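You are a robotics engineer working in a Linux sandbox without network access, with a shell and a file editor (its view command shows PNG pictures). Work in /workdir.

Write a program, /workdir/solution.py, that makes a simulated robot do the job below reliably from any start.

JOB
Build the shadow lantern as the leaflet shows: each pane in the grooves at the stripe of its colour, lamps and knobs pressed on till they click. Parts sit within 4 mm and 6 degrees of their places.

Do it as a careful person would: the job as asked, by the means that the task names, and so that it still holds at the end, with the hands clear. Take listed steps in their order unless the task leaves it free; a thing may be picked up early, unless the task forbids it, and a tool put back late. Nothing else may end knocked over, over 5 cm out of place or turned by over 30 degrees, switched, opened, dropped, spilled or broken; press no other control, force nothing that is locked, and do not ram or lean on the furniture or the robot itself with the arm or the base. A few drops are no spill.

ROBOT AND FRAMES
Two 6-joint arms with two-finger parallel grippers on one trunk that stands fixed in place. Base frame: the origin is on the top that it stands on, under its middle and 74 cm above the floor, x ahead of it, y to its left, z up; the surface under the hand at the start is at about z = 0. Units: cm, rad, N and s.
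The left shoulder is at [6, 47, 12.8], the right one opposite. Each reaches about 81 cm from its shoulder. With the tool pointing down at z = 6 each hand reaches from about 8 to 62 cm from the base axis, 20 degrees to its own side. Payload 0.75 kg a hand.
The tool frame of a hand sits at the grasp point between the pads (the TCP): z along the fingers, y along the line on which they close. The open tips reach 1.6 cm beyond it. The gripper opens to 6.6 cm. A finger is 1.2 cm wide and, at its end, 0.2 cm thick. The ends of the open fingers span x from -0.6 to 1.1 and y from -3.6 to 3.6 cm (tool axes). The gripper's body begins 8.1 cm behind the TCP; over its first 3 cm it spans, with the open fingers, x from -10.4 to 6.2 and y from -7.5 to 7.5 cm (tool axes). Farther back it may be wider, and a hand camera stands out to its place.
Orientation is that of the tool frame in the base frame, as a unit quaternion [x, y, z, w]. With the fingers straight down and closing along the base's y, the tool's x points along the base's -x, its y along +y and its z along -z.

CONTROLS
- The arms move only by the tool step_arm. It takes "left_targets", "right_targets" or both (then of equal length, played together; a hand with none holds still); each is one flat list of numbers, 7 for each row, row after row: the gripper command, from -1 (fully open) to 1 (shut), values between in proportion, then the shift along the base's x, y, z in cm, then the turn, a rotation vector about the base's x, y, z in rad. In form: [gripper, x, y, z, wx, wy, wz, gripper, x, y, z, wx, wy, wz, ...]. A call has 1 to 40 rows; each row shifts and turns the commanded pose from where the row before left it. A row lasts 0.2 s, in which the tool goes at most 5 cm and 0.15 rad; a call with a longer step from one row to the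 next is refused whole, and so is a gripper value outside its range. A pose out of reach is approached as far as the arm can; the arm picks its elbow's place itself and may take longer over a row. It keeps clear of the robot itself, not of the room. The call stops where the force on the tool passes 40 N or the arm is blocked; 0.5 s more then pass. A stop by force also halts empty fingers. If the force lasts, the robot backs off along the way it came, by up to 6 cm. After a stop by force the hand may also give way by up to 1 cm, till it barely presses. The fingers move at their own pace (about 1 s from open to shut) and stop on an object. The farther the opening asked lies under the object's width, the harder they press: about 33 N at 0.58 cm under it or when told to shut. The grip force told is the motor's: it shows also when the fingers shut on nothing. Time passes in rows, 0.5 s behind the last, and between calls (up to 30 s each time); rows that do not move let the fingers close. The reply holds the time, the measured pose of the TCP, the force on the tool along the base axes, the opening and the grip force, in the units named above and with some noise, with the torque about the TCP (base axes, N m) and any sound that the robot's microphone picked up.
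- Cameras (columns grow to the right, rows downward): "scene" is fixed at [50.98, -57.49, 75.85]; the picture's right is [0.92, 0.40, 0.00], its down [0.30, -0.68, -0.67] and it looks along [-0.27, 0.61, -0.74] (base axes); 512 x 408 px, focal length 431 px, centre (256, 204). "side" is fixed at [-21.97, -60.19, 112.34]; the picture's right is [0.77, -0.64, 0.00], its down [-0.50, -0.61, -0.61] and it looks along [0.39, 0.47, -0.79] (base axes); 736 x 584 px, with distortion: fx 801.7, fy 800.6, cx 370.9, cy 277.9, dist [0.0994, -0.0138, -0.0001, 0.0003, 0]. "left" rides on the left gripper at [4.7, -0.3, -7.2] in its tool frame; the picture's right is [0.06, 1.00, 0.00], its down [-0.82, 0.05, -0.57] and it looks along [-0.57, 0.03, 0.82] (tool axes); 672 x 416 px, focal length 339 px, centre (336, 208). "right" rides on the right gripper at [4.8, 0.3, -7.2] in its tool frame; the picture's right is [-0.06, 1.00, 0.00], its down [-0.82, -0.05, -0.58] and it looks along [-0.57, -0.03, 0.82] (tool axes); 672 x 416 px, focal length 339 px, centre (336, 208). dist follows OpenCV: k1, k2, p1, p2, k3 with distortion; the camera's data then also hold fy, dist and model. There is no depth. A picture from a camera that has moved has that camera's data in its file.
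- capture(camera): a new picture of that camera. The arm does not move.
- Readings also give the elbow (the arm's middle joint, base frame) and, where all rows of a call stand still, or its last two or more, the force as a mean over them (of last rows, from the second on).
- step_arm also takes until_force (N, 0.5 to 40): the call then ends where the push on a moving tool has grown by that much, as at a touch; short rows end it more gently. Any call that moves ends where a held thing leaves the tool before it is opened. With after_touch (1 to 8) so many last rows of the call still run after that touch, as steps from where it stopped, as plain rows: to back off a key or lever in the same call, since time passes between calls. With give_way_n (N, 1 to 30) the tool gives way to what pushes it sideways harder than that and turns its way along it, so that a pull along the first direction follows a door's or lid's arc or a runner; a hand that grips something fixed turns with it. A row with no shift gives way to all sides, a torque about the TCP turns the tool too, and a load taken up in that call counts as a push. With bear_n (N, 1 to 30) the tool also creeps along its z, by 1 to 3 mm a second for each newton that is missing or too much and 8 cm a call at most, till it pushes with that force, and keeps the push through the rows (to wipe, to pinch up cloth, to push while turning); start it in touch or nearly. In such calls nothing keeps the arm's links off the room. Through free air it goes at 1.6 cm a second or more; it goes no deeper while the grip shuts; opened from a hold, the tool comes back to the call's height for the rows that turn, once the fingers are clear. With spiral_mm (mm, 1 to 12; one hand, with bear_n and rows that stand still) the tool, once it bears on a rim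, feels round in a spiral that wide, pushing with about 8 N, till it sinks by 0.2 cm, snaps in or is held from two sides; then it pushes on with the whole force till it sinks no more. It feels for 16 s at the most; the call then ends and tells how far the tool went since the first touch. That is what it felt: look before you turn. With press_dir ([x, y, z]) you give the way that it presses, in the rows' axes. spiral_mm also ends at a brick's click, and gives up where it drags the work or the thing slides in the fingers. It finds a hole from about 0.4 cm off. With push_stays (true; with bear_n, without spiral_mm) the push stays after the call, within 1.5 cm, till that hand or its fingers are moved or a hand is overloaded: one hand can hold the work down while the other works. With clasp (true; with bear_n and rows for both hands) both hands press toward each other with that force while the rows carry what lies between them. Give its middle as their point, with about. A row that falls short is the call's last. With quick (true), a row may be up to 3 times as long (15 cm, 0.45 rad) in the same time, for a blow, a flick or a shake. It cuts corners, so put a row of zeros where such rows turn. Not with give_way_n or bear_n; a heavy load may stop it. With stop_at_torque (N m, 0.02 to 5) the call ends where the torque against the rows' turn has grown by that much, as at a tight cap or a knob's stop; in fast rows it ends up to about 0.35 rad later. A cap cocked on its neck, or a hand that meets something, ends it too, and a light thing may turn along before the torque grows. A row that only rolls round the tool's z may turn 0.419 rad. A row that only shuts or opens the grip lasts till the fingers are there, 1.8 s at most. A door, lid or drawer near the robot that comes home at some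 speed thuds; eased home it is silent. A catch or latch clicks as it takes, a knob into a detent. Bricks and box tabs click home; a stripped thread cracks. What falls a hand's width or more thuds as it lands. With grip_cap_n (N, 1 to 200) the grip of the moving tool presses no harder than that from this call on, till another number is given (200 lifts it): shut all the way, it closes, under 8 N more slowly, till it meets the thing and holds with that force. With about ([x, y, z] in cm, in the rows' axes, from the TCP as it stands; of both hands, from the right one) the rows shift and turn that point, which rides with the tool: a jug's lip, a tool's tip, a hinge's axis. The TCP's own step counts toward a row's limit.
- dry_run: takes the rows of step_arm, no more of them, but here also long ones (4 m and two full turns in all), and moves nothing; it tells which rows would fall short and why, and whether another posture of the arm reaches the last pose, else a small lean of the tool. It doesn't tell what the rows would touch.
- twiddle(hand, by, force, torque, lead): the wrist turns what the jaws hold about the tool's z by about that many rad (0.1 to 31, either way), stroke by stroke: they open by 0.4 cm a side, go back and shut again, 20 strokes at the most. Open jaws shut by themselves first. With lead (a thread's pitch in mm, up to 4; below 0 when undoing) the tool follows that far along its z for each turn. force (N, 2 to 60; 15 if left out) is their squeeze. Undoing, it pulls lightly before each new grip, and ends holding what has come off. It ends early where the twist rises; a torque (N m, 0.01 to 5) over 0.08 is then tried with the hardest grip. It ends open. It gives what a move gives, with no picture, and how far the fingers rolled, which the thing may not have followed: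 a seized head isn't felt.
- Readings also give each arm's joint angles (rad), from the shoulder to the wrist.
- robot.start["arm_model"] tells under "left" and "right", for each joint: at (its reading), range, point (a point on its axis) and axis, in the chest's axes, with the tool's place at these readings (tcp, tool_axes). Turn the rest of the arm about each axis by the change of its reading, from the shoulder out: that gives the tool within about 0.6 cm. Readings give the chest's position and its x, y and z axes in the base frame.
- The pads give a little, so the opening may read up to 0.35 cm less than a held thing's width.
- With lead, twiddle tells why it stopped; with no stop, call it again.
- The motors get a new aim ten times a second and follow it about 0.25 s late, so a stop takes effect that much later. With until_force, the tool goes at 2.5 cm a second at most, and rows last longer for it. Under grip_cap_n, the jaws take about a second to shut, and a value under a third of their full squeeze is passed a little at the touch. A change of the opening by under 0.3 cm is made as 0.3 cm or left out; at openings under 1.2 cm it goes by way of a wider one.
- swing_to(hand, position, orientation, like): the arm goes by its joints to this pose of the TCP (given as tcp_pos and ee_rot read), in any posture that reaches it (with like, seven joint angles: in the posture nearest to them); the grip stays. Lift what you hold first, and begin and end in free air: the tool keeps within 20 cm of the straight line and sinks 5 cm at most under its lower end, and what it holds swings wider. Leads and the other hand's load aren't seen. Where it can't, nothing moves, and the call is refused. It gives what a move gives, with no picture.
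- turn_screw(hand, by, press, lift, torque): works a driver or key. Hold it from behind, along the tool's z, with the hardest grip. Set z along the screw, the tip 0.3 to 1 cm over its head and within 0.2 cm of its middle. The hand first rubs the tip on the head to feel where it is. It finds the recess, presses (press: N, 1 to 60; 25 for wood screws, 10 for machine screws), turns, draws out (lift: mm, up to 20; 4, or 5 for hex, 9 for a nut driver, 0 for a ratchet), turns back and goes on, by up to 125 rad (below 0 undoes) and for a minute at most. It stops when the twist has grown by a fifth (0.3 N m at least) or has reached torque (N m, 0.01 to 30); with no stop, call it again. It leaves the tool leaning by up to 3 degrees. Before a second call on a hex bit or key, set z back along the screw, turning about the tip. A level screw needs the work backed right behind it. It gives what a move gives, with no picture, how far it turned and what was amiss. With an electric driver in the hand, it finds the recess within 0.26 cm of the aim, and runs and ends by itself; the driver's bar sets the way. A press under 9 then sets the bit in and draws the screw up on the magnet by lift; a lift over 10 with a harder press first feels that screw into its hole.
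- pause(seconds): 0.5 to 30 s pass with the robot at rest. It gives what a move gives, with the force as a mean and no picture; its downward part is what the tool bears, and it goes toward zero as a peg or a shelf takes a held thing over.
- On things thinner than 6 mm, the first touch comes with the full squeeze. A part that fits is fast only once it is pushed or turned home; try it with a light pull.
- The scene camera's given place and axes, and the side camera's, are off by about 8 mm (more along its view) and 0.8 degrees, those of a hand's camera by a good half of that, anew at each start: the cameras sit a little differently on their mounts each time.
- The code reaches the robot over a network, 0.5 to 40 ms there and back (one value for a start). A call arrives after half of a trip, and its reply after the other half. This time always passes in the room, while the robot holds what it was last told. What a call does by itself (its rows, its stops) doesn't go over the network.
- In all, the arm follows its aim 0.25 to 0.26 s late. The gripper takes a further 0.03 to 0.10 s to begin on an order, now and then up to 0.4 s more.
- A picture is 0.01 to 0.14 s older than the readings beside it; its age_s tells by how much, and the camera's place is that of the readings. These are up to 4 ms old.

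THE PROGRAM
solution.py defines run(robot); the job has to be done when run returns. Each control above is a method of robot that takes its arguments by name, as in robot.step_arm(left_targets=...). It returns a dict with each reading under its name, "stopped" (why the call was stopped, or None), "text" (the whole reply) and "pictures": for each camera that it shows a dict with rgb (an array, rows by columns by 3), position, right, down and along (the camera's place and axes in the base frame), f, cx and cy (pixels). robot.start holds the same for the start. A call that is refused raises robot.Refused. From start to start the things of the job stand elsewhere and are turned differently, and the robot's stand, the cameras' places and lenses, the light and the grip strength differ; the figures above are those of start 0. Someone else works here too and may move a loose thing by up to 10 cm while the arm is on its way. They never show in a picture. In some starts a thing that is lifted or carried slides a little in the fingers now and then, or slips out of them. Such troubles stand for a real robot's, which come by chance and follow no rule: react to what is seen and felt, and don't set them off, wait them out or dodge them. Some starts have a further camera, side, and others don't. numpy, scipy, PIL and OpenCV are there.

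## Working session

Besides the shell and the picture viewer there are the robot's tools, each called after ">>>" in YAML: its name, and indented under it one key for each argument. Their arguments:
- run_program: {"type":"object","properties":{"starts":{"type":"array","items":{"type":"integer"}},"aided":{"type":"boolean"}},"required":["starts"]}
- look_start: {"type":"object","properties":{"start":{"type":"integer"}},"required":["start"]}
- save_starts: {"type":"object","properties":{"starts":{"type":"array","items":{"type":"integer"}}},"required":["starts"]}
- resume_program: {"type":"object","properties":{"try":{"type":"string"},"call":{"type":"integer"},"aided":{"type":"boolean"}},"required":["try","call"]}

Start 0 reads:
clock: 0.0
left_tcp_pos: [33.46, 25.07, 27.22]
left_ee_rot: [0.002, 1.0, 0.004, -0.003]
left_ft_force: [0.2, 0.4, -0.3]
left_ft_torque: [0.0, 0.0, 0.0]
left_finger_gap: 6.6
left_finger_force: 0.0
left_joint angles: [0.675, -0.009, 0.0, 1.435, -0.002, 1.728, 0.67]
left_elbow: [10.4, 43.41, 42.9]
right_tcp_pos: [28.01, -6.96, 24.74]
right_ee_rot: [-0.002, 1.0, -0.007, -0.004]
right_ft_force: [0.9, 0.3, -0.5]
right_ft_torque: [0.04, -0.01, 0.01]
right_finger_gap: 6.6
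right_finger_force: 0.0
right_joint angles: [1.068, 0.38, 0.0, 0.979, 0.0, 1.798, 1.063]
right_elbow: [14.07, -32.39, 38.4]
chest position: [-0.01, -0.0, 12.78]
chest axes: [[1.0, 0.0004, 0.0], [-0.0004, 1.0, 0.0], [0.0, 0.0, 1.0]]
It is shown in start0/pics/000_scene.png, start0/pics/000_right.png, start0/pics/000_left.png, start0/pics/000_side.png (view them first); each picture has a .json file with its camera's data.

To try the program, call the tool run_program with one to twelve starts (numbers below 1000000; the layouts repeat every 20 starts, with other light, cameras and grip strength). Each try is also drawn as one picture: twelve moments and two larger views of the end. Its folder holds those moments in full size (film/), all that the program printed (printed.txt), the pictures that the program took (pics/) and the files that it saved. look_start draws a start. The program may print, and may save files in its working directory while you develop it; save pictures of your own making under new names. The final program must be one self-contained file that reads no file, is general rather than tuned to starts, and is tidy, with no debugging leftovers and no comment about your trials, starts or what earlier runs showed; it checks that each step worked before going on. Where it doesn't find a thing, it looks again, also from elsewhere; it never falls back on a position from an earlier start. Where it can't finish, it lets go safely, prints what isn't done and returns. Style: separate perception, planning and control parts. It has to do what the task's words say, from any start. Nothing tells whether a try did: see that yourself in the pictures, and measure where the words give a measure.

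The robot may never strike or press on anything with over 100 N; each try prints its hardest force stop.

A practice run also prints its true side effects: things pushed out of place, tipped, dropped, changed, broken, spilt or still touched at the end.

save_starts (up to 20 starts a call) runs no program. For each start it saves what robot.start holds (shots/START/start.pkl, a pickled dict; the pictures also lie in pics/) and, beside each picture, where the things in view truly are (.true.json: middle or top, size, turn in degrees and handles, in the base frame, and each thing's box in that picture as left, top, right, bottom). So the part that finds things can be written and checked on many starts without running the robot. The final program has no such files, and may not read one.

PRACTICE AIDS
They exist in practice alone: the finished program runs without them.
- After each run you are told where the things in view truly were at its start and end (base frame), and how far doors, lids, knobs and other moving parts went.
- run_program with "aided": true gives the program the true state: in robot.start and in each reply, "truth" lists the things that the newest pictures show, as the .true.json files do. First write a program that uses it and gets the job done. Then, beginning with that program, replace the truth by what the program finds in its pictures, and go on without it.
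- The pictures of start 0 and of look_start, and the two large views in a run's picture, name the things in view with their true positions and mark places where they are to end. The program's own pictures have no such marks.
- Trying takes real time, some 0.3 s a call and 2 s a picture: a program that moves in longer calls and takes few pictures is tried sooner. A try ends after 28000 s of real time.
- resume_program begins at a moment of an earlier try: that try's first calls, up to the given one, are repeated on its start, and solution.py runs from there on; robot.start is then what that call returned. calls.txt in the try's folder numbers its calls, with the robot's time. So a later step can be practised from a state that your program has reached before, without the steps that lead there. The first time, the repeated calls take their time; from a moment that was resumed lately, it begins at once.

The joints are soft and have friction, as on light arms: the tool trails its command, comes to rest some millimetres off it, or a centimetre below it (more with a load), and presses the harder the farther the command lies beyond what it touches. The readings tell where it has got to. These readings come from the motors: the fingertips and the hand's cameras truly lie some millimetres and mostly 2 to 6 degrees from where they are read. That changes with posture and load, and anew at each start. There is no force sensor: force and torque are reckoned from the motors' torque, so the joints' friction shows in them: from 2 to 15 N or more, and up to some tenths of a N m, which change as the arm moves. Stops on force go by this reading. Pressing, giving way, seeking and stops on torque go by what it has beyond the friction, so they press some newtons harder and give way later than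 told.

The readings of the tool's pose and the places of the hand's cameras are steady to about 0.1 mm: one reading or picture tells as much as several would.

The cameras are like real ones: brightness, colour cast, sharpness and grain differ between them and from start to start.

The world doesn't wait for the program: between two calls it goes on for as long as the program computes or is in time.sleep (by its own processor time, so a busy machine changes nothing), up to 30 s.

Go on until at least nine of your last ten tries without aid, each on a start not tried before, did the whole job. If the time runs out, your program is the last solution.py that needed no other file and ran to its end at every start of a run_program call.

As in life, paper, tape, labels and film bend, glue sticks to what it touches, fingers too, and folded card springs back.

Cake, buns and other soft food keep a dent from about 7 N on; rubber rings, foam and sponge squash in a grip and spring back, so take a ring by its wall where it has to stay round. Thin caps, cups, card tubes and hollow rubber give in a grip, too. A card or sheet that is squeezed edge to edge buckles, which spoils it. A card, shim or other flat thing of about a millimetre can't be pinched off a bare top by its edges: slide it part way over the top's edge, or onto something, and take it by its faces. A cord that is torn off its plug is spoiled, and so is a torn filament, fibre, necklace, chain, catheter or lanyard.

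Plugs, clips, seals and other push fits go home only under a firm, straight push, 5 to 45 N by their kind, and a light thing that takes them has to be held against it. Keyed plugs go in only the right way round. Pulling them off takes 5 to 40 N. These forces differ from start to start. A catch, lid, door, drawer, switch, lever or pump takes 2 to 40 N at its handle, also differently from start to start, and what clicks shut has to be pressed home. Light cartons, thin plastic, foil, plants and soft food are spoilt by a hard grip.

```bash
cd /workdir; ls -laR . | head -60; cat start0/pics/*.json
```

```text
.:
total 16
drwxr-xr-x  4 agent agent 4096 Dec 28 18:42 .
drwxr-xr-x 22 root  root  4096 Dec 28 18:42 ..
drwxr-xr-x  2 agent agent 4096 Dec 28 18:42 pics
drwxr-xr-x  3 agent agent 4096 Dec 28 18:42 start0

./pics:
total 8
drwxr-xr-x 2 agent agent 4096 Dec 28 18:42 .
drwxr-xr-x 4 agent agent 4096 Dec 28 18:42 ..

./start0:
total 12
drwxr-xr-x 3 agent agent 4096 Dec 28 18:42 .
drwxr-xr-x 4 agent agent 4096 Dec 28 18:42 ..
drwxr-xr-x 2 agent agent 4096 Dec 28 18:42 pics

./start0/pics:
total 1676
drwxr-xr-x 2 agent agent   4096 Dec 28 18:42 .
drwxr-xr-x 3 agent agent   4096 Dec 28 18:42 ..
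-rw-r--r-- 1 agent agent    192 Jan  1  1970 000_left.json
-rw-r--r-- 1 agent agent 388309 Jan  1  1970 000_left.png
-rw-r--r-- 1 agent agent    197 Jan  1  1970 000_right.json
-rw-r--r-- 1 agent agent 330371 Jan  1  1970 000_right.png
-rw-r--r-- 1 agent agent    195 Jan  1  1970 000_scene.json
-rw-r--r-- 1 agent agent 378105 Jan  1  1970 000_scene.png
-rw-r--r-- 1 agent agent    273 Jan  1  1970 000_side.json
-rw-r--r-- 1 agent agent 587640 Jan  1  1970 000_side.png
{"position": [28.8, 24.74, 34.4], "right": [-0.0573, 0.9983, 0.0093], "down": [0.8219, 0.0418, 0.5681], "along": [0.5668, 0.0402, -0.8229], "f": 338.7, "cx": 336.0, "cy": 208.0, "age_s": 0.02}{"position": [23.22, -6.51, 31.86], "right": [0.0541, 0.9984, -0.0146], "down": [0.8224, -0.0362, 0.5678], "along": [0.5664, -0.0427, -0.8231], "f": 338.7, "cx": 336.0, "cy": 208.0, "age_s": 0.021}{"position": [50.98, -57.49, 75.85], "right": [0.9154, 0.4026, 0.0], "down": [0.2986, -0.6788, -0.6709], "along": [-0.2701, 0.6141, -0.7415], "f": 431.0, "cx": 256.0, "cy": 204.0, "age_s": 0.065}{"position": [-21.97, -60.19, 112.34], "right": [0.7717, -0.6359, 0.0], "down": [-0.5024, -0.6097, -0.6131], "along": [0.3899, 0.4731, -0.79], "f": 801.7, "cx": 370.9, "cy": 277.9, "fy": 800.6, "dist": [0.0994, -0.0138, -0.0001, 0.0003, 0], "model": "radial", "age_s": 0.1}
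```

View /workdir/start0/pics/000_scene.png

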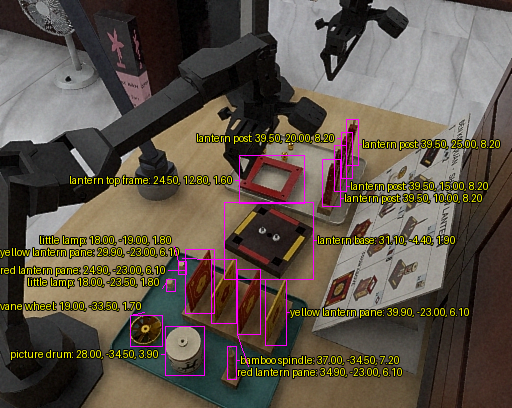

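View /workdir/start0/pics/000_side.png

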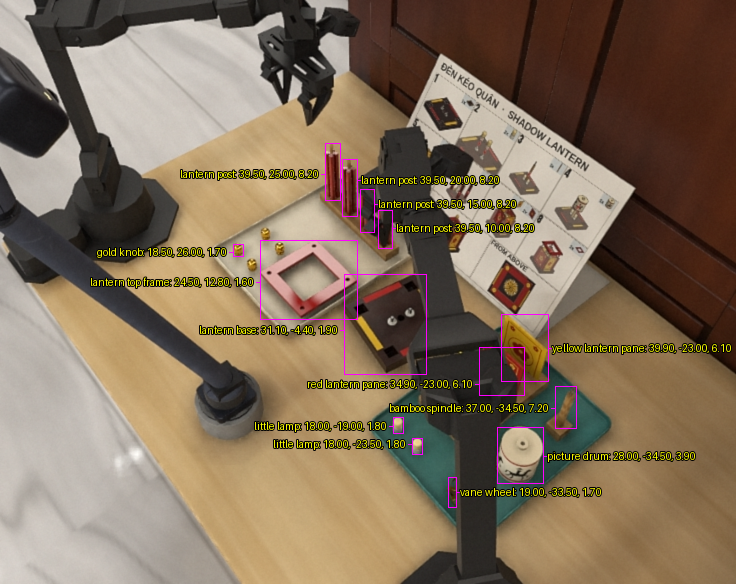

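View /workdir/start0/pics/000_left.png

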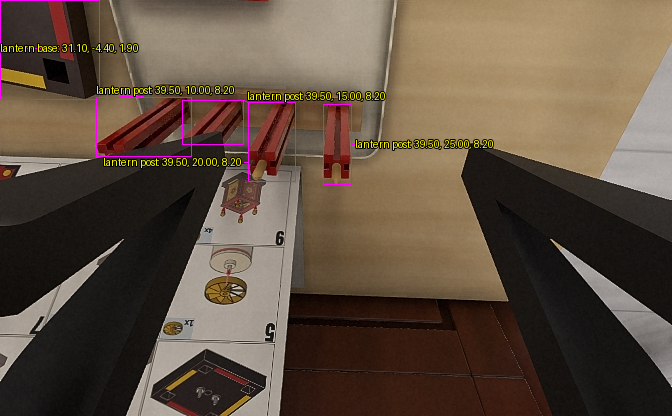

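View /workdir/start0/pics/000_right.png

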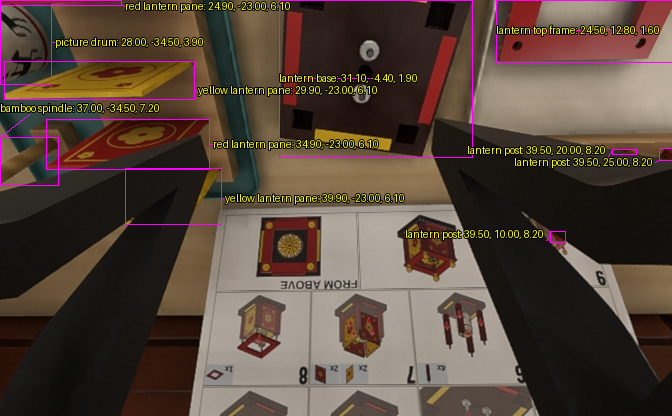

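>>> save_starts:
  starts: [0,1,2,3,4,5,6,7,8,9,10,11,12,13,14,15,16,17,18,19]

```text
shots/0: start.pkl, pics/000_scene.true.json, pics/000_right.true.json, pics/000_left.true.json, pics/000_side.true.json
shots/1: start.pkl, pics/000_scene.true.json, pics/000_right.true.json, pics/000_left.true.json, pics/000_side.true.json
shots/2: start.pkl, pics/000_scene.true.json, pics/000_right.true.json, pics/000_left.true.json, pics/000_side.true.json
shots/3: start.pkl, pics/000_scene.true.json, pics/000_right.true.json, pics/000_left.true.json, pics/000_side.true.json
shots/4: start.pkl, pics/000_scene.true.json, pics/000_right.true.json, pics/000_left.true.json, pics/000_side.true.json
shots/5: start.pkl, pics/000_scene.true.json, pics/000_right.true.json, pics/000_left.true.json, pics/000_side.true.json
shots/6: start.pkl, pics/000_scene.true.json, pics/000_right.true.json, pics/000_left.true.json, pics/000_side.true.json
shots/7: start.pkl, pics/000_scene.true.json, pics/000_right.true.json, pics/000_left.true.json, pics/000_side.true.json
shots/8: start.pkl, pics/000_scene.true.json, pics/000_right.true.json, pics/000_left.true.json, pics/000_side.true.json
shots/9: start.pkl, pics/000_scene.true.json, pics/000_right.true.json, pics/000_left.true.json, pics/000_side.true.json
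shots/10: start.pkl, pics/000_scene.true.json, pics/000_right.true.json, pics/000_left.true.json, pics/000_side.true.json
shots/11: start.pkl, pics/000_scene.true.json, pics/000_right.true.json, pics/000_left.true.json, pics/000_side.true.json
shots/12: start.pkl, pics/000_scene.true.json, pics/000_right.true.json, pics/000_left.true.json, pics/000_side.true.json
shots/13: start.pkl, pics/000_scene.true.json, pics/000_right.true.json, pics/000_left.true.json, pics/000_side.true.json
shots/14: start.pkl, pics/000_scene.true.json, pics/000_right.true.json, pics/000_left.true.json, pics/000_side.true.json
shots/15: start.pkl, pics/000_scene.true.json, pics/000_right.true.json, pics/000_left.true.json, pics/000_side.true.json
shots/16: start.pkl, pics/000_scene.true.json, pics/000_right.true.json, pics/000_left.true.json, pics/000_side.true.json
shots/17: start.pkl, pics/000_scene.true.json, pics/000_right.true.json, pics/000_left.true.json, pics/000_side.true.json
shots/18: start.pkl, pics/000_scene.true.json, pics/000_right.true.json, pics/000_left.true.json, pics/000_side.true.json
shots/19: start.pkl, pics/000_scene.true.json, pics/000_right.true.json, pics/000_left.true.json, pics/000_side.true.json
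```

```bash
cd /workdir; nproc; free -g; python3 -c "import sys, numpy, scipy, cv2, PIL; print(sys.version, numpy.__version__, scipy.__version__, cv2.__version__, PIL.__version__)"; pip list 2>/dev/null | head -50
```

```text
2
               total        used        free      shared  buff/cache   available
Mem:               3           0           3           0           0           3
Swap:              0           0           0
3.13.15 (main, Aug  5 2026, 12:25:43) [GCC 15.3.0] 2.3.5 1.16.1 4.12.0 12.3.0
```

```bash
cd /workdir; ls -R shots/0; for f in shots/0/pics/*.true.json; do echo $f; cat $f; echo; done; python3 -c "
import pickle
s=pickle.load(open('shots/0/start.pkl','rb'))
for k,v in s.items():
    if k=='pictures':
        for c,p in v.items(): print(c,{a:(b.shape if a=='rgb' else b) for a,b in p.items()})
    else: print(k,':',v)
"
```

```text
shots/0:
pics
start.pkl

shots/0/pics:
000_left.json
000_left.png
000_left.true.json
000_right.json
000_right.png
000_right.true.json
000_scene.json
000_scene.png
000_scene.true.json
000_side.json
000_side.png
000_side.true.json
shots/0/pics/000_left.true.json
{"time_s": 0.0, "things": [{"name": "lantern base", "centre": [31.1, -4.4, 1.9], "size": [14.0, 14.0, 3.8], "yaw": 171.0, "tilt": 0, "foot_top_z": [0.0, 3.8], "box": [0, 0, 99, 99]}, {"name": "bamboo spindle", "centre": [37.0, -34.5, 7.2], "size": [1.2, 1.2, 12.9], "yaw": -90.0, "tilt": 0, "foot_top_z": [0.7, 13.6]}, {"name": "picture drum", "centre": [28.0, -34.5, 3.9], "size": [5.8, 5.8, 7.0], "yaw": -90.0, "tilt": 0, "foot_top_z": [0.4, 7.4]}, {"name": "vane wheel", "centre": [19.0, -33.5, 1.7], "size": [5.6, 5.3, 1.0], "yaw": -90.0, "tilt": 0, "foot_top_z": [1.2, 2.2]}, {"name": "lantern post", "centre": [39.5, 25.0, 8.2], "size": [1.8, 1.8, 14.9], "yaw":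 -90.0, "tilt": 0, "foot_top_z": [0.7, 15.6], "box": [323, 104, 351, 184]}, {"name": "lantern post", "centre": [39.5, 20.0, 8.2], "size": [1.8, 1.8, 14.9], "yaw": -90.0, "tilt": 0, "foot_top_z": [0.7, 15.6], "box": [248, 102, 295, 181]}, {"name": "lantern post", "centre": [39.5, 15.0, 8.2], "size": [1.8, 1.8, 14.9], "yaw": -90.0, "tilt": 0, "foot_top_z": [0.7, 15.6], "box": [182, 100, 243, 144]}, {"name": "lantern post", "centre": [39.5, 10.0, 8.2], "size": [1.8, 1.8, 14.9], "yaw": -90.0, "tilt": 0, "foot_top_z": [0.7, 15.6], "box": [96, 97, 191, 156]}, {"name": "red lantern pane", "centre": [24.9, -23.0, 6.1], "size": [8.7, 0.3, 10.7], "yaw": -90.0, "tilt": 1, "foot_top_z": [0.7, 11.4]}, {"name": "yellow lantern pane", "centre": [29.9, -23.0, 6.1], "size": [8.7, 0.3, 10.7], "yaw": -90.0, "tilt": 1, "foot_top_z": [0.7, 11.4]}, {"name": "red lantern pane", "centre": [34.9, -23.0, 6.1], "size": [8.7, 0.3, 10.7], "yaw": -90.0, "tilt": 1, "foot_top_z": [0.7, 11.4]}, {"name": "yellow lantern pane", "centre": [39.9, -23.0, 6.1], "size": [8.7, 0.3, 10.7], "yaw": -90.0, "tilt": 1, "foot_top_z": [0.7, 11.4]}, {"name": "lantern top frame", "centre": [24.5, 12.8, 1.6], "size": [12.2, 12.2, 0.8], "yaw": -90.0, "tilt": 0, "foot_top_z": [1.2, 2.0]}, {"name": "little lamp", "centre": [18.0, -19.0, 1.8], "size": [1.4, 1.4, 2.8], "yaw": -90.0, "tilt": 0, "foot_top_z": [0.4, 3.2]}, {"name": "little lamp", "centre": [18.0, -23.5, 1.8], "size": [1.4, 1.4, 2.8], "yaw": -90.0, "tilt": 0, "foot_top_z": [0.4, 3.2]}, {"name": "gold knob", "centre": [18.5, 26.0, 1.7], "size": [1.7, 1.7, 2.5], "yaw": -90.0, "tilt": 0, "foot_top_z": [0.4, 2.9]}]}
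shots/0/pics/000_right.true.json
{"time_s": 0.0, "things": [{"name": "lantern base", "centre": [31.1, -4.4, 1.9], "size": [14.0, 14.0, 3.8], "yaw": 171.0, "tilt": 0, "foot_top_z": [0.0, 3.8], "box": [279, 0, 472, 157]}, {"name": "bamboo spindle", "centre": [37.0, -34.5, 7.2], "size": [1.2, 1.2, 12.9], "yaw": -90.0, "tilt": 0, "foot_top_z": [0.7, 13.6], "box": [0, 137, 58, 185]}, {"name": "picture drum", "centre": [28.0, -34.5, 3.9], "size": [5.8, 5.8, 7.0], "yaw": -90.0, "tilt": 0, "foot_top_z": [0.4, 7.4], "box": [0, 5, 51, 84]}, {"name": "vane wheel", "centre": [19.0, -33.5, 1.7], "size": [5.6, 5.3, 1.0], "yaw": -90.0, "tilt": 0, "foot_top_z": [1.2, 2.2]}, {"name": "lantern post", "centre": [39.5, 25.0, 8.2], "size": [1.8, 1.8, 14.9], "yaw": -90.0, "tilt": 0, "foot_top_z": [0.7, 15.6], "box": [659, 148, 672, 160]}, {"name": "lantern post", "centre": [39.5, 20.0, 8.2], "size": [1.8, 1.8, 14.9], "yaw": -90.0, "tilt": 0, "foot_top_z": [0.7, 15.6], "box": [612, 149, 636, 154]}, {"name": "lantern post", "centre": [39.5, 15.0, 8.2], "size": [1.8, 1.8, 14.9], "yaw": -90.0, "tilt": 0, "foot_top_z": [0.7, 15.6]}, {"name": "lantern post", "centre": [39.5, 10.0, 8.2], "size": [1.8, 1.8, 14.9], "yaw": -90.0, "tilt": 0, "foot_top_z": [0.7, 15.6], "box": [550, 231, 565, 242]}, {"name": "red lantern pane", "centre": [24.9, -23.0, 6.1], "size": [8.7, 0.3, 10.7], "yaw": -90.0, "tilt": 1, "foot_top_z": [0.7, 11.4], "box": [0, 0, 121, 5]}, {"name": "yellow lantern pane", "centre": [29.9, -23.0, 6.1], "size": [8.7, 0.3, 10.7], "yaw": -90.0, "tilt": 1, "foot_top_z": [0.7, 11.4], "box": [4, 61, 194, 99]}, {"name": "red lantern pane", "centre": [34.9, -23.0, 6.1], "size": [8.7, 0.3, 10.7], "yaw": -90.0, "tilt": 1, "foot_top_z": [0.7, 11.4], "box": [46, 119, 209, 169]}, {"name": "yellow lantern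 pane", "centre": [39.9, -23.0, 6.1], "size": [8.7, 0.3, 10.7], "yaw": -90.0, "tilt": 1, "foot_top_z": [0.7, 11.4], "box": [125, 168, 221, 224]}, {"name": "lantern top frame", "centre": [24.5, 12.8, 1.6], "size": [12.2, 12.2, 0.8], "yaw": -90.0, "tilt": 0, "foot_top_z": [1.2, 2.0], "box": [496, 0, 672, 62]}, {"name": "little lamp", "centre": [18.0, -19.0, 1.8], "size": [1.4, 1.4, 2.8], "yaw": -90.0, "tilt": 0, "foot_top_z": [0.4, 3.2]}, {"name": "little lamp", "centre": [18.0, -23.5, 1.8], "size": [1.4, 1.4, 2.8], "yaw": -90.0, "tilt": 0, "foot_top_z": [0.4, 3.2]}, {"name": "gold knob", "centre": [18.5, 26.0, 1.7], "size": [1.7, 1.7, 2.5], "yaw": -90.0, "tilt": 0, "foot_top_z": [0.4, 2.9]}]}
shots/0/pics/000_scene.true.json
{"time_s": 0.0, "things": [{"name": "lantern base", "centre": [31.1, -4.4, 1.9], "size": [14.0, 14.0, 3.8], "yaw": 171.0, "tilt": 0, "foot_top_z": [0.0, 3.8], "box": [224, 202, 313, 279]}, {"name": "bamboo spindle", "centre": [37.0, -34.5, 7.2], "size": [1.2, 1.2, 12.9], "yaw": -90.0, "tilt": 0, "foot_top_z": [0.7, 13.6], "box": [227, 346, 236, 379]}, {"name": "picture drum", "centre": [28.0, -34.5, 3.9], "size": [5.8, 5.8, 7.0], "yaw": -90.0, "tilt": 0, "foot_top_z": [0.4, 7.4], "box": [165, 326, 204, 375]}, {"name": "vane wheel", "centre": [19.0, -33.5, 1.7], "size": [5.6, 5.3, 1.0], "yaw": -90.0, "tilt": 0, "foot_top_z": [1.2, 2.2], "box": [130, 315, 162, 346]}, {"name": "lantern post", "centre": [39.5, 25.0, 8.2], "size": [1.8, 1.8, 14.9], "yaw": -90.0, "tilt": 0, "foot_top_z": [0.7, 15.6], "box": [346, 119, 358, 165]}, {"name": "lantern post", "centre": [39.5, 20.0, 8.2], "size": [1.8, 1.8, 14.9], "yaw": -90.0, "tilt": 0, "foot_top_z": [0.7, 15.6], "box": [341, 132, 352, 178]}, {"name": "lantern post", "centre": [39.5, 15.0, 8.2], "size": [1.8, 1.8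, 14.9], "yaw": -90.0, "tilt": 0, "foot_top_z": [0.7, 15.6], "box": [334, 145, 346, 191]}, {"name": "lantern post", "centre": [39.5, 10.0, 8.2], "size": [1.8, 1.8, 14.9], "yaw": -90.0, "tilt": 0, "foot_top_z": [0.7, 15.6], "box": [322, 159, 340, 206]}, {"name": "red lantern pane", "centre": [24.9, -23.0, 6.1], "size": [8.7, 0.3, 10.7], "yaw": -90.0, "tilt": 1, "foot_top_z": [0.7, 11.4], "box": [185, 249, 214, 313]}, {"name": "yellow lantern pane", "centre": [29.9, -23.0, 6.1], "size": [8.7, 0.3, 10.7], "yaw": -90.0, "tilt": 1, "foot_top_z": [0.7, 11.4], "box": [211, 259, 236, 323]}, {"name": "red lantern pane", "centre": [34.9, -23.0, 6.1], "size": [8.7, 0.3, 10.7], "yaw": -90.0, "tilt": 1, "foot_top_z": [0.7, 11.4], "box": [237, 269, 260, 334]}, {"name": "yellow lantern pane", "centre": [39.9, -23.0, 6.1], "size": [8.7, 0.3, 10.7], "yaw": -90.0, "tilt": 1, "foot_top_z": [0.7, 11.4], "box": [265, 279, 286, 345]}, {"name": "lantern top frame", "centre": [24.5, 12.8, 1.6], "size": [12.2, 12.2, 0.8], "yaw": -90.0, "tilt": 0, "foot_top_z": [1.2, 2.0], "box": [239, 155, 304, 203]}, {"name": "little lamp", "centre": [18.0, -19.0, 1.8], "size": [1.4, 1.4, 2.8], "yaw": -90.0, "tilt": 0, "foot_top_z": [0.4, 3.2], "box": [178, 261, 186, 274]}, {"name": "little lamp", "centre": [18.0, -23.5, 1.8], "size": [1.4, 1.4, 2.8], "yaw": -90.0, "tilt": 0, "foot_top_z": [0.4, 3.2], "box": [166, 279, 175, 291]}, {"name": "gold knob", "centre": [18.5, 26.0, 1.7], "size": [1.7, 1.7, 2.5], "yaw": -90.0, "tilt": 0, "foot_top_z": [0.4, 2.9]}]}
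shots/0/pics/000_side.true.json
{"time_s": 0.0, "things": [{"name": "lantern base", "centre": [31.1, -4.4, 1.9], "size": [14.0, 14.0, 3.8], "yaw": 171.0, "tilt": 0, "foot_top_z": [0.0, 3.8], "box": [344, 274, 426, 374]}, {"name": "bamboo spindle", "centre": [37.0, -34.5, 7.2], "size": [1.2, 1.2, 12.9], "yaw": -90.0, "tilt": 0, "foot_top_z": [0.7, 13.6], "box": [555, 386, 576, 428]}, {"name": "picture drum", "centre": [28.0, -34.5, 3.9], "size": [5.8, 5.8, 7.0], "yaw": -90.0, "tilt": 0, "foot_top_z": [0.4, 7.4], "box": [497, 427, 543, 483]}, {"name": "vane wheel", "centre": [19.0, -33.5, 1.7], "size": [5.6, 5.3, 1.0], "yaw": -90.0, "tilt": 0, "foot_top_z": [1.2, 2.2], "box": [448, 477, 456, 507]}, {"name": "lantern post", "centre": [39.5, 25.0, 8.2], "size": [1.8, 1.8, 14.9], "yaw": -90.0, "tilt": 0, "foot_top_z": [0.7, 15.6], "box": [325, 143, 340, 200]}, {"name": "lantern post", "centre": [39.5, 20.0, 8.2], "size": [1.8, 1.8, 14.9], "yaw": -90.0, "tilt": 0, "foot_top_z": [0.7, 15.6], "box": [342, 159, 357, 216]}, {"name": "lantern post", "centre": [39.5, 15.0, 8.2], "size": [1.8, 1.8, 14.9], "yaw": -90.0, "tilt": 0, "foot_top_z": [0.7, 15.6], "box": [360, 189, 374, 232]}, {"name": "lantern post", "centre": [39.5, 10.0, 8.2], "size": [1.8, 1.8, 14.9], "yaw": -90.0, "tilt": 0, "foot_top_z": [0.7, 15.6], "box": [378, 210, 392, 248]}, {"name": "red lantern pane", "centre": [24.9, -23.0, 6.1], "size": [8.7, 0.3, 10.7], "yaw": -90.0, "tilt": 1, "foot_top_z": [0.7, 11.4]}, {"name": "yellow lantern pane", "centre": [29.9, -23.0, 6.1], "size": [8.7, 0.3, 10.7], "yaw": -90.0, "tilt": 1, "foot_top_z": [0.7, 11.4]}, {"name": "red lantern pane", "centre": [34.9, -23.0, 6.1], "size": [8.7, 0.3, 10.7], "yaw": -90.0, "tilt": 1, "foot_top_z": [0.7, 11.4], "box": [479, 347, 524, 395]}, {"name":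 "yellow lantern pane", "centre": [39.9, -23.0, 6.1], "size": [8.7, 0.3, 10.7], "yaw": -90.0, "tilt": 1, "foot_top_z": [0.7, 11.4], "box": [501, 314, 548, 381]}, {"name": "lantern top frame", "centre": [24.5, 12.8, 1.6], "size": [12.2, 12.2, 0.8], "yaw": -90.0, "tilt": 0, "foot_top_z": [1.2, 2.0], "box": [260, 240, 357, 319]}, {"name": "little lamp", "centre": [18.0, -19.0, 1.8], "size": [1.4, 1.4, 2.8], "yaw": -90.0, "tilt": 0, "foot_top_z": [0.4, 3.2], "box": [393, 417, 403, 433]}, {"name": "little lamp", "centre": [18.0, -23.5, 1.8], "size": [1.4, 1.4, 2.8], "yaw": -90.0, "tilt": 0, "foot_top_z": [0.4, 3.2], "box": [412, 438, 422, 454]}, {"name": "gold knob", "centre": [18.5, 26.0, 1.7], "size": [1.7, 1.7, 2.5], "yaw": -90.0, "tilt": 0, "foot_top_z": [0.4, 2.9], "box": [233, 244, 243, 256]}]}
stopped : None
text : clock: 0.0
left_tcp_pos: [33.46, 25.07, 27.22]
left_ee_rot: [0.002, 1.0, 0.004, -0.003]
left_ft_force: [0.2, 0.4, -0.3]
left_ft_torque: [0.0, 0.0, 0.0]
left_finger_gap: 6.6
left_finger_force: 0.0
left_joint angles: [0.675, -0.009, 0.0, 1.435, -0.002, 1.728, 0.67]
left_elbow: [10.4, 43.41, 42.9]
right_tcp_pos: [28.01, -6.96, 24.74]
right_ee_rot: [-0.002, 1.0, -0.007, -0.004]
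right_ft_force: [0.9, 0.3, -0.5]
right_ft_torque: [0.04, -0.01, 0.01]
right_finger_gap: 6.6
right_finger_force: 0.0
right_joint angles: [1.068, 0.38, 0.0, 0.979, 0.0, 1.798, 1.063]
right_elbow: [14.07, -32.39, 38.4]
chest position: [-0.01, -0.0, 12.78]
chest axes: [[1.0, 0.0004, 0.0], [-0.0004, 1.0, 0.0], [0.0, 0.0, 1.0]]
clock : 0.0
left_tcp_pos : [33.46, 25.07, 27.22]
left_ee_rot : [0.002, 1.0, 0.004, -0.003]
left_ft_force : [0.2, 0.4, -0.3]
left_ft_torque : [0.0, 0.0, 0.0]
left_finger_gap : 6.6
left_finger_force : 0.0
left_joint angles : [0.675, -0.009, 0.0, 1.435, -0.002, 1.728, 0.67]
left_elbow : [10.4, 43.41, 42.9]
right_tcp_pos : [28.01, -6.96, 24.74]
right_ee_rot : [-0.002, 1.0, -0.007, -0.004]
right_ft_force : [0.9, 0.3, -0.5]
right_ft_torque : [0.04, -0.01, 0.01]
right_finger_gap : 6.6
right_finger_force : 0.0
right_joint angles : [1.068, 0.38, 0.0, 0.979, 0.0, 1.798, 1.063]
right_elbow : [14.07, -32.39, 38.4]
chest position : [-0.01, -0.0, 12.78]
chest axes : [[1.0, 0.0004, 0.0], [-0.0004, 1.0, 0.0], [0.0, 0.0, 1.0]]
scene {'position': array([ 50.98, -57.49,  75.85]), 'right': array([0.9154, 0.4026, 0.    ]), 'down': array([ 0.2986, -0.6788, -0.6709]), 'along': array([-0.2701,  0.6141, -0.7415]), 'f': 431.0, 'cx': 256.0, 'cy': 204.0, 'age_s': 0.065, 'rgb': (408, 512, 3)}
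right {'position': array([23.22, -6.51, 31.86]), 'right': array([ 0.0541,  0.9984, -0.0146]), 'down': array([ 0.8224, -0.0362,  0.5678]), 'along': array([ 0.5664, -0.0427, -0.8231]), 'f': 338.7, 'cx': 336.0, 'cy': 208.0, 'age_s': 0.021, 'rgb': (416, 672, 3)}
left {'position': array([28.8 , 24.74, 34.4 ]), 'right': array([-0.0573,  0.9983,  0.0093]), 'down': array([0.8219, 0.0418, 0.5681]), 'along': array([ 0.5668,  0.0402, -0.8229]), 'f': 338.7, 'cx': 336.0, 'cy': 208.0, 'age_s': 0.02, 'rgb': (416, 672, 3)}
side {'position': array([-21.97, -60.19, 112.34]), 'right': array([ 0.7717, -0.6359,  0.    ]), 'down': array([-0.5024, -0.6097, -0.6131]), 'along': array([ 0.3899,  0.4731, -0.79  ]), 'f': 801.7, 'cx': 370.9, 'cy': 277.9, 'fy': 800.6, 'dist': array([ 0.0994, -0.0138, -0.0001,  0.0003,  0.    ]), 'model': 'radial', 'age_s': 0.1, 'rgb': (584, 736, 3)}
arm_model : {'left': {'at': [0.67474, -0.00855, 0.0, 1.43414, -0.00122, 1.72735, 0.67056], 'range': [[-3.05433, 3.05433], [-1.81514, 1.22173], [0.0, 0.0], [0.03491, 3.10669], [-3.05433, 3.05433], [-1.8326, 2.19911], [-3.05433, 3.05433]], 'point': [[6.0, 47.0, -4.8], [6.0, 47.0, 0.0], [6.0, 47.0, 0.0], [10.45, 43.44, 30.05], [25.9, 31.08, 32.95], [33.63, 24.89, 34.39], [33.54, 24.98, 23.92]], 'axis': [[0.0, 0.0, -1.0], [0.6248, 0.7808, 0.0], [0.0, 0.0, 0.0], [0.6248, 0.7808, 0.0], [-0.7726, 0.6182, -0.1447], [0.6246, 0.7809, 0.0012], [0.0082, -0.0081, 0.9999]], 'slides': [False, False, False, False, False, False, False], 'tcp': [33.47, 25.06, 14.42], 'tool_axes': [[-1.0, 0.0033, 0.0074], [0.0033, 1.0, 0.0081], [-0.0074, 0.0081, -0.9999]]}, 'right': {'at': [1.06779, 0.38066, 0.0, 0.97983, 0.0007, 1.79839, 1.06203], 'range': [[-3.05433, 3.05433], [-1.81514, 1.22173], [0.0, 0.0], [0.03491, 3.10669], [-3.05433, 3.05433], [-1.8326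, 2.19911], [-3.05433, 3.05433]], 'point': [[6.0, -47.0, -4.8], [6.0, -47.0, 0.0], [6.0, -47.0, 0.0], [14.04, -32.39, 25.64], [23.47, -15.25, 29.82], [28.18, -6.68, 31.91], [28.09, -6.84, 21.43]], 'axis': [[0.0, 0.0, 1.0], [-0.8761, 0.4821, 0.0], [0.0, 0.0, 0.0], [-0.8761, 0.4821, 0.0], [0.4714, 0.8568, 0.2088], [-0.8762, 0.4819, 0.0007], [-0.0089, -0.0148, -0.9999]], 'slides': [False, False, False, False, False, False, False], 'tcp': [28.01, -6.98, 11.93], 'tool_axes': [[-1.0, -0.005, 0.0082], [-0.0052, 0.9999, -0.0147], [-0.0081, -0.0148, -0.9999]]}}
```

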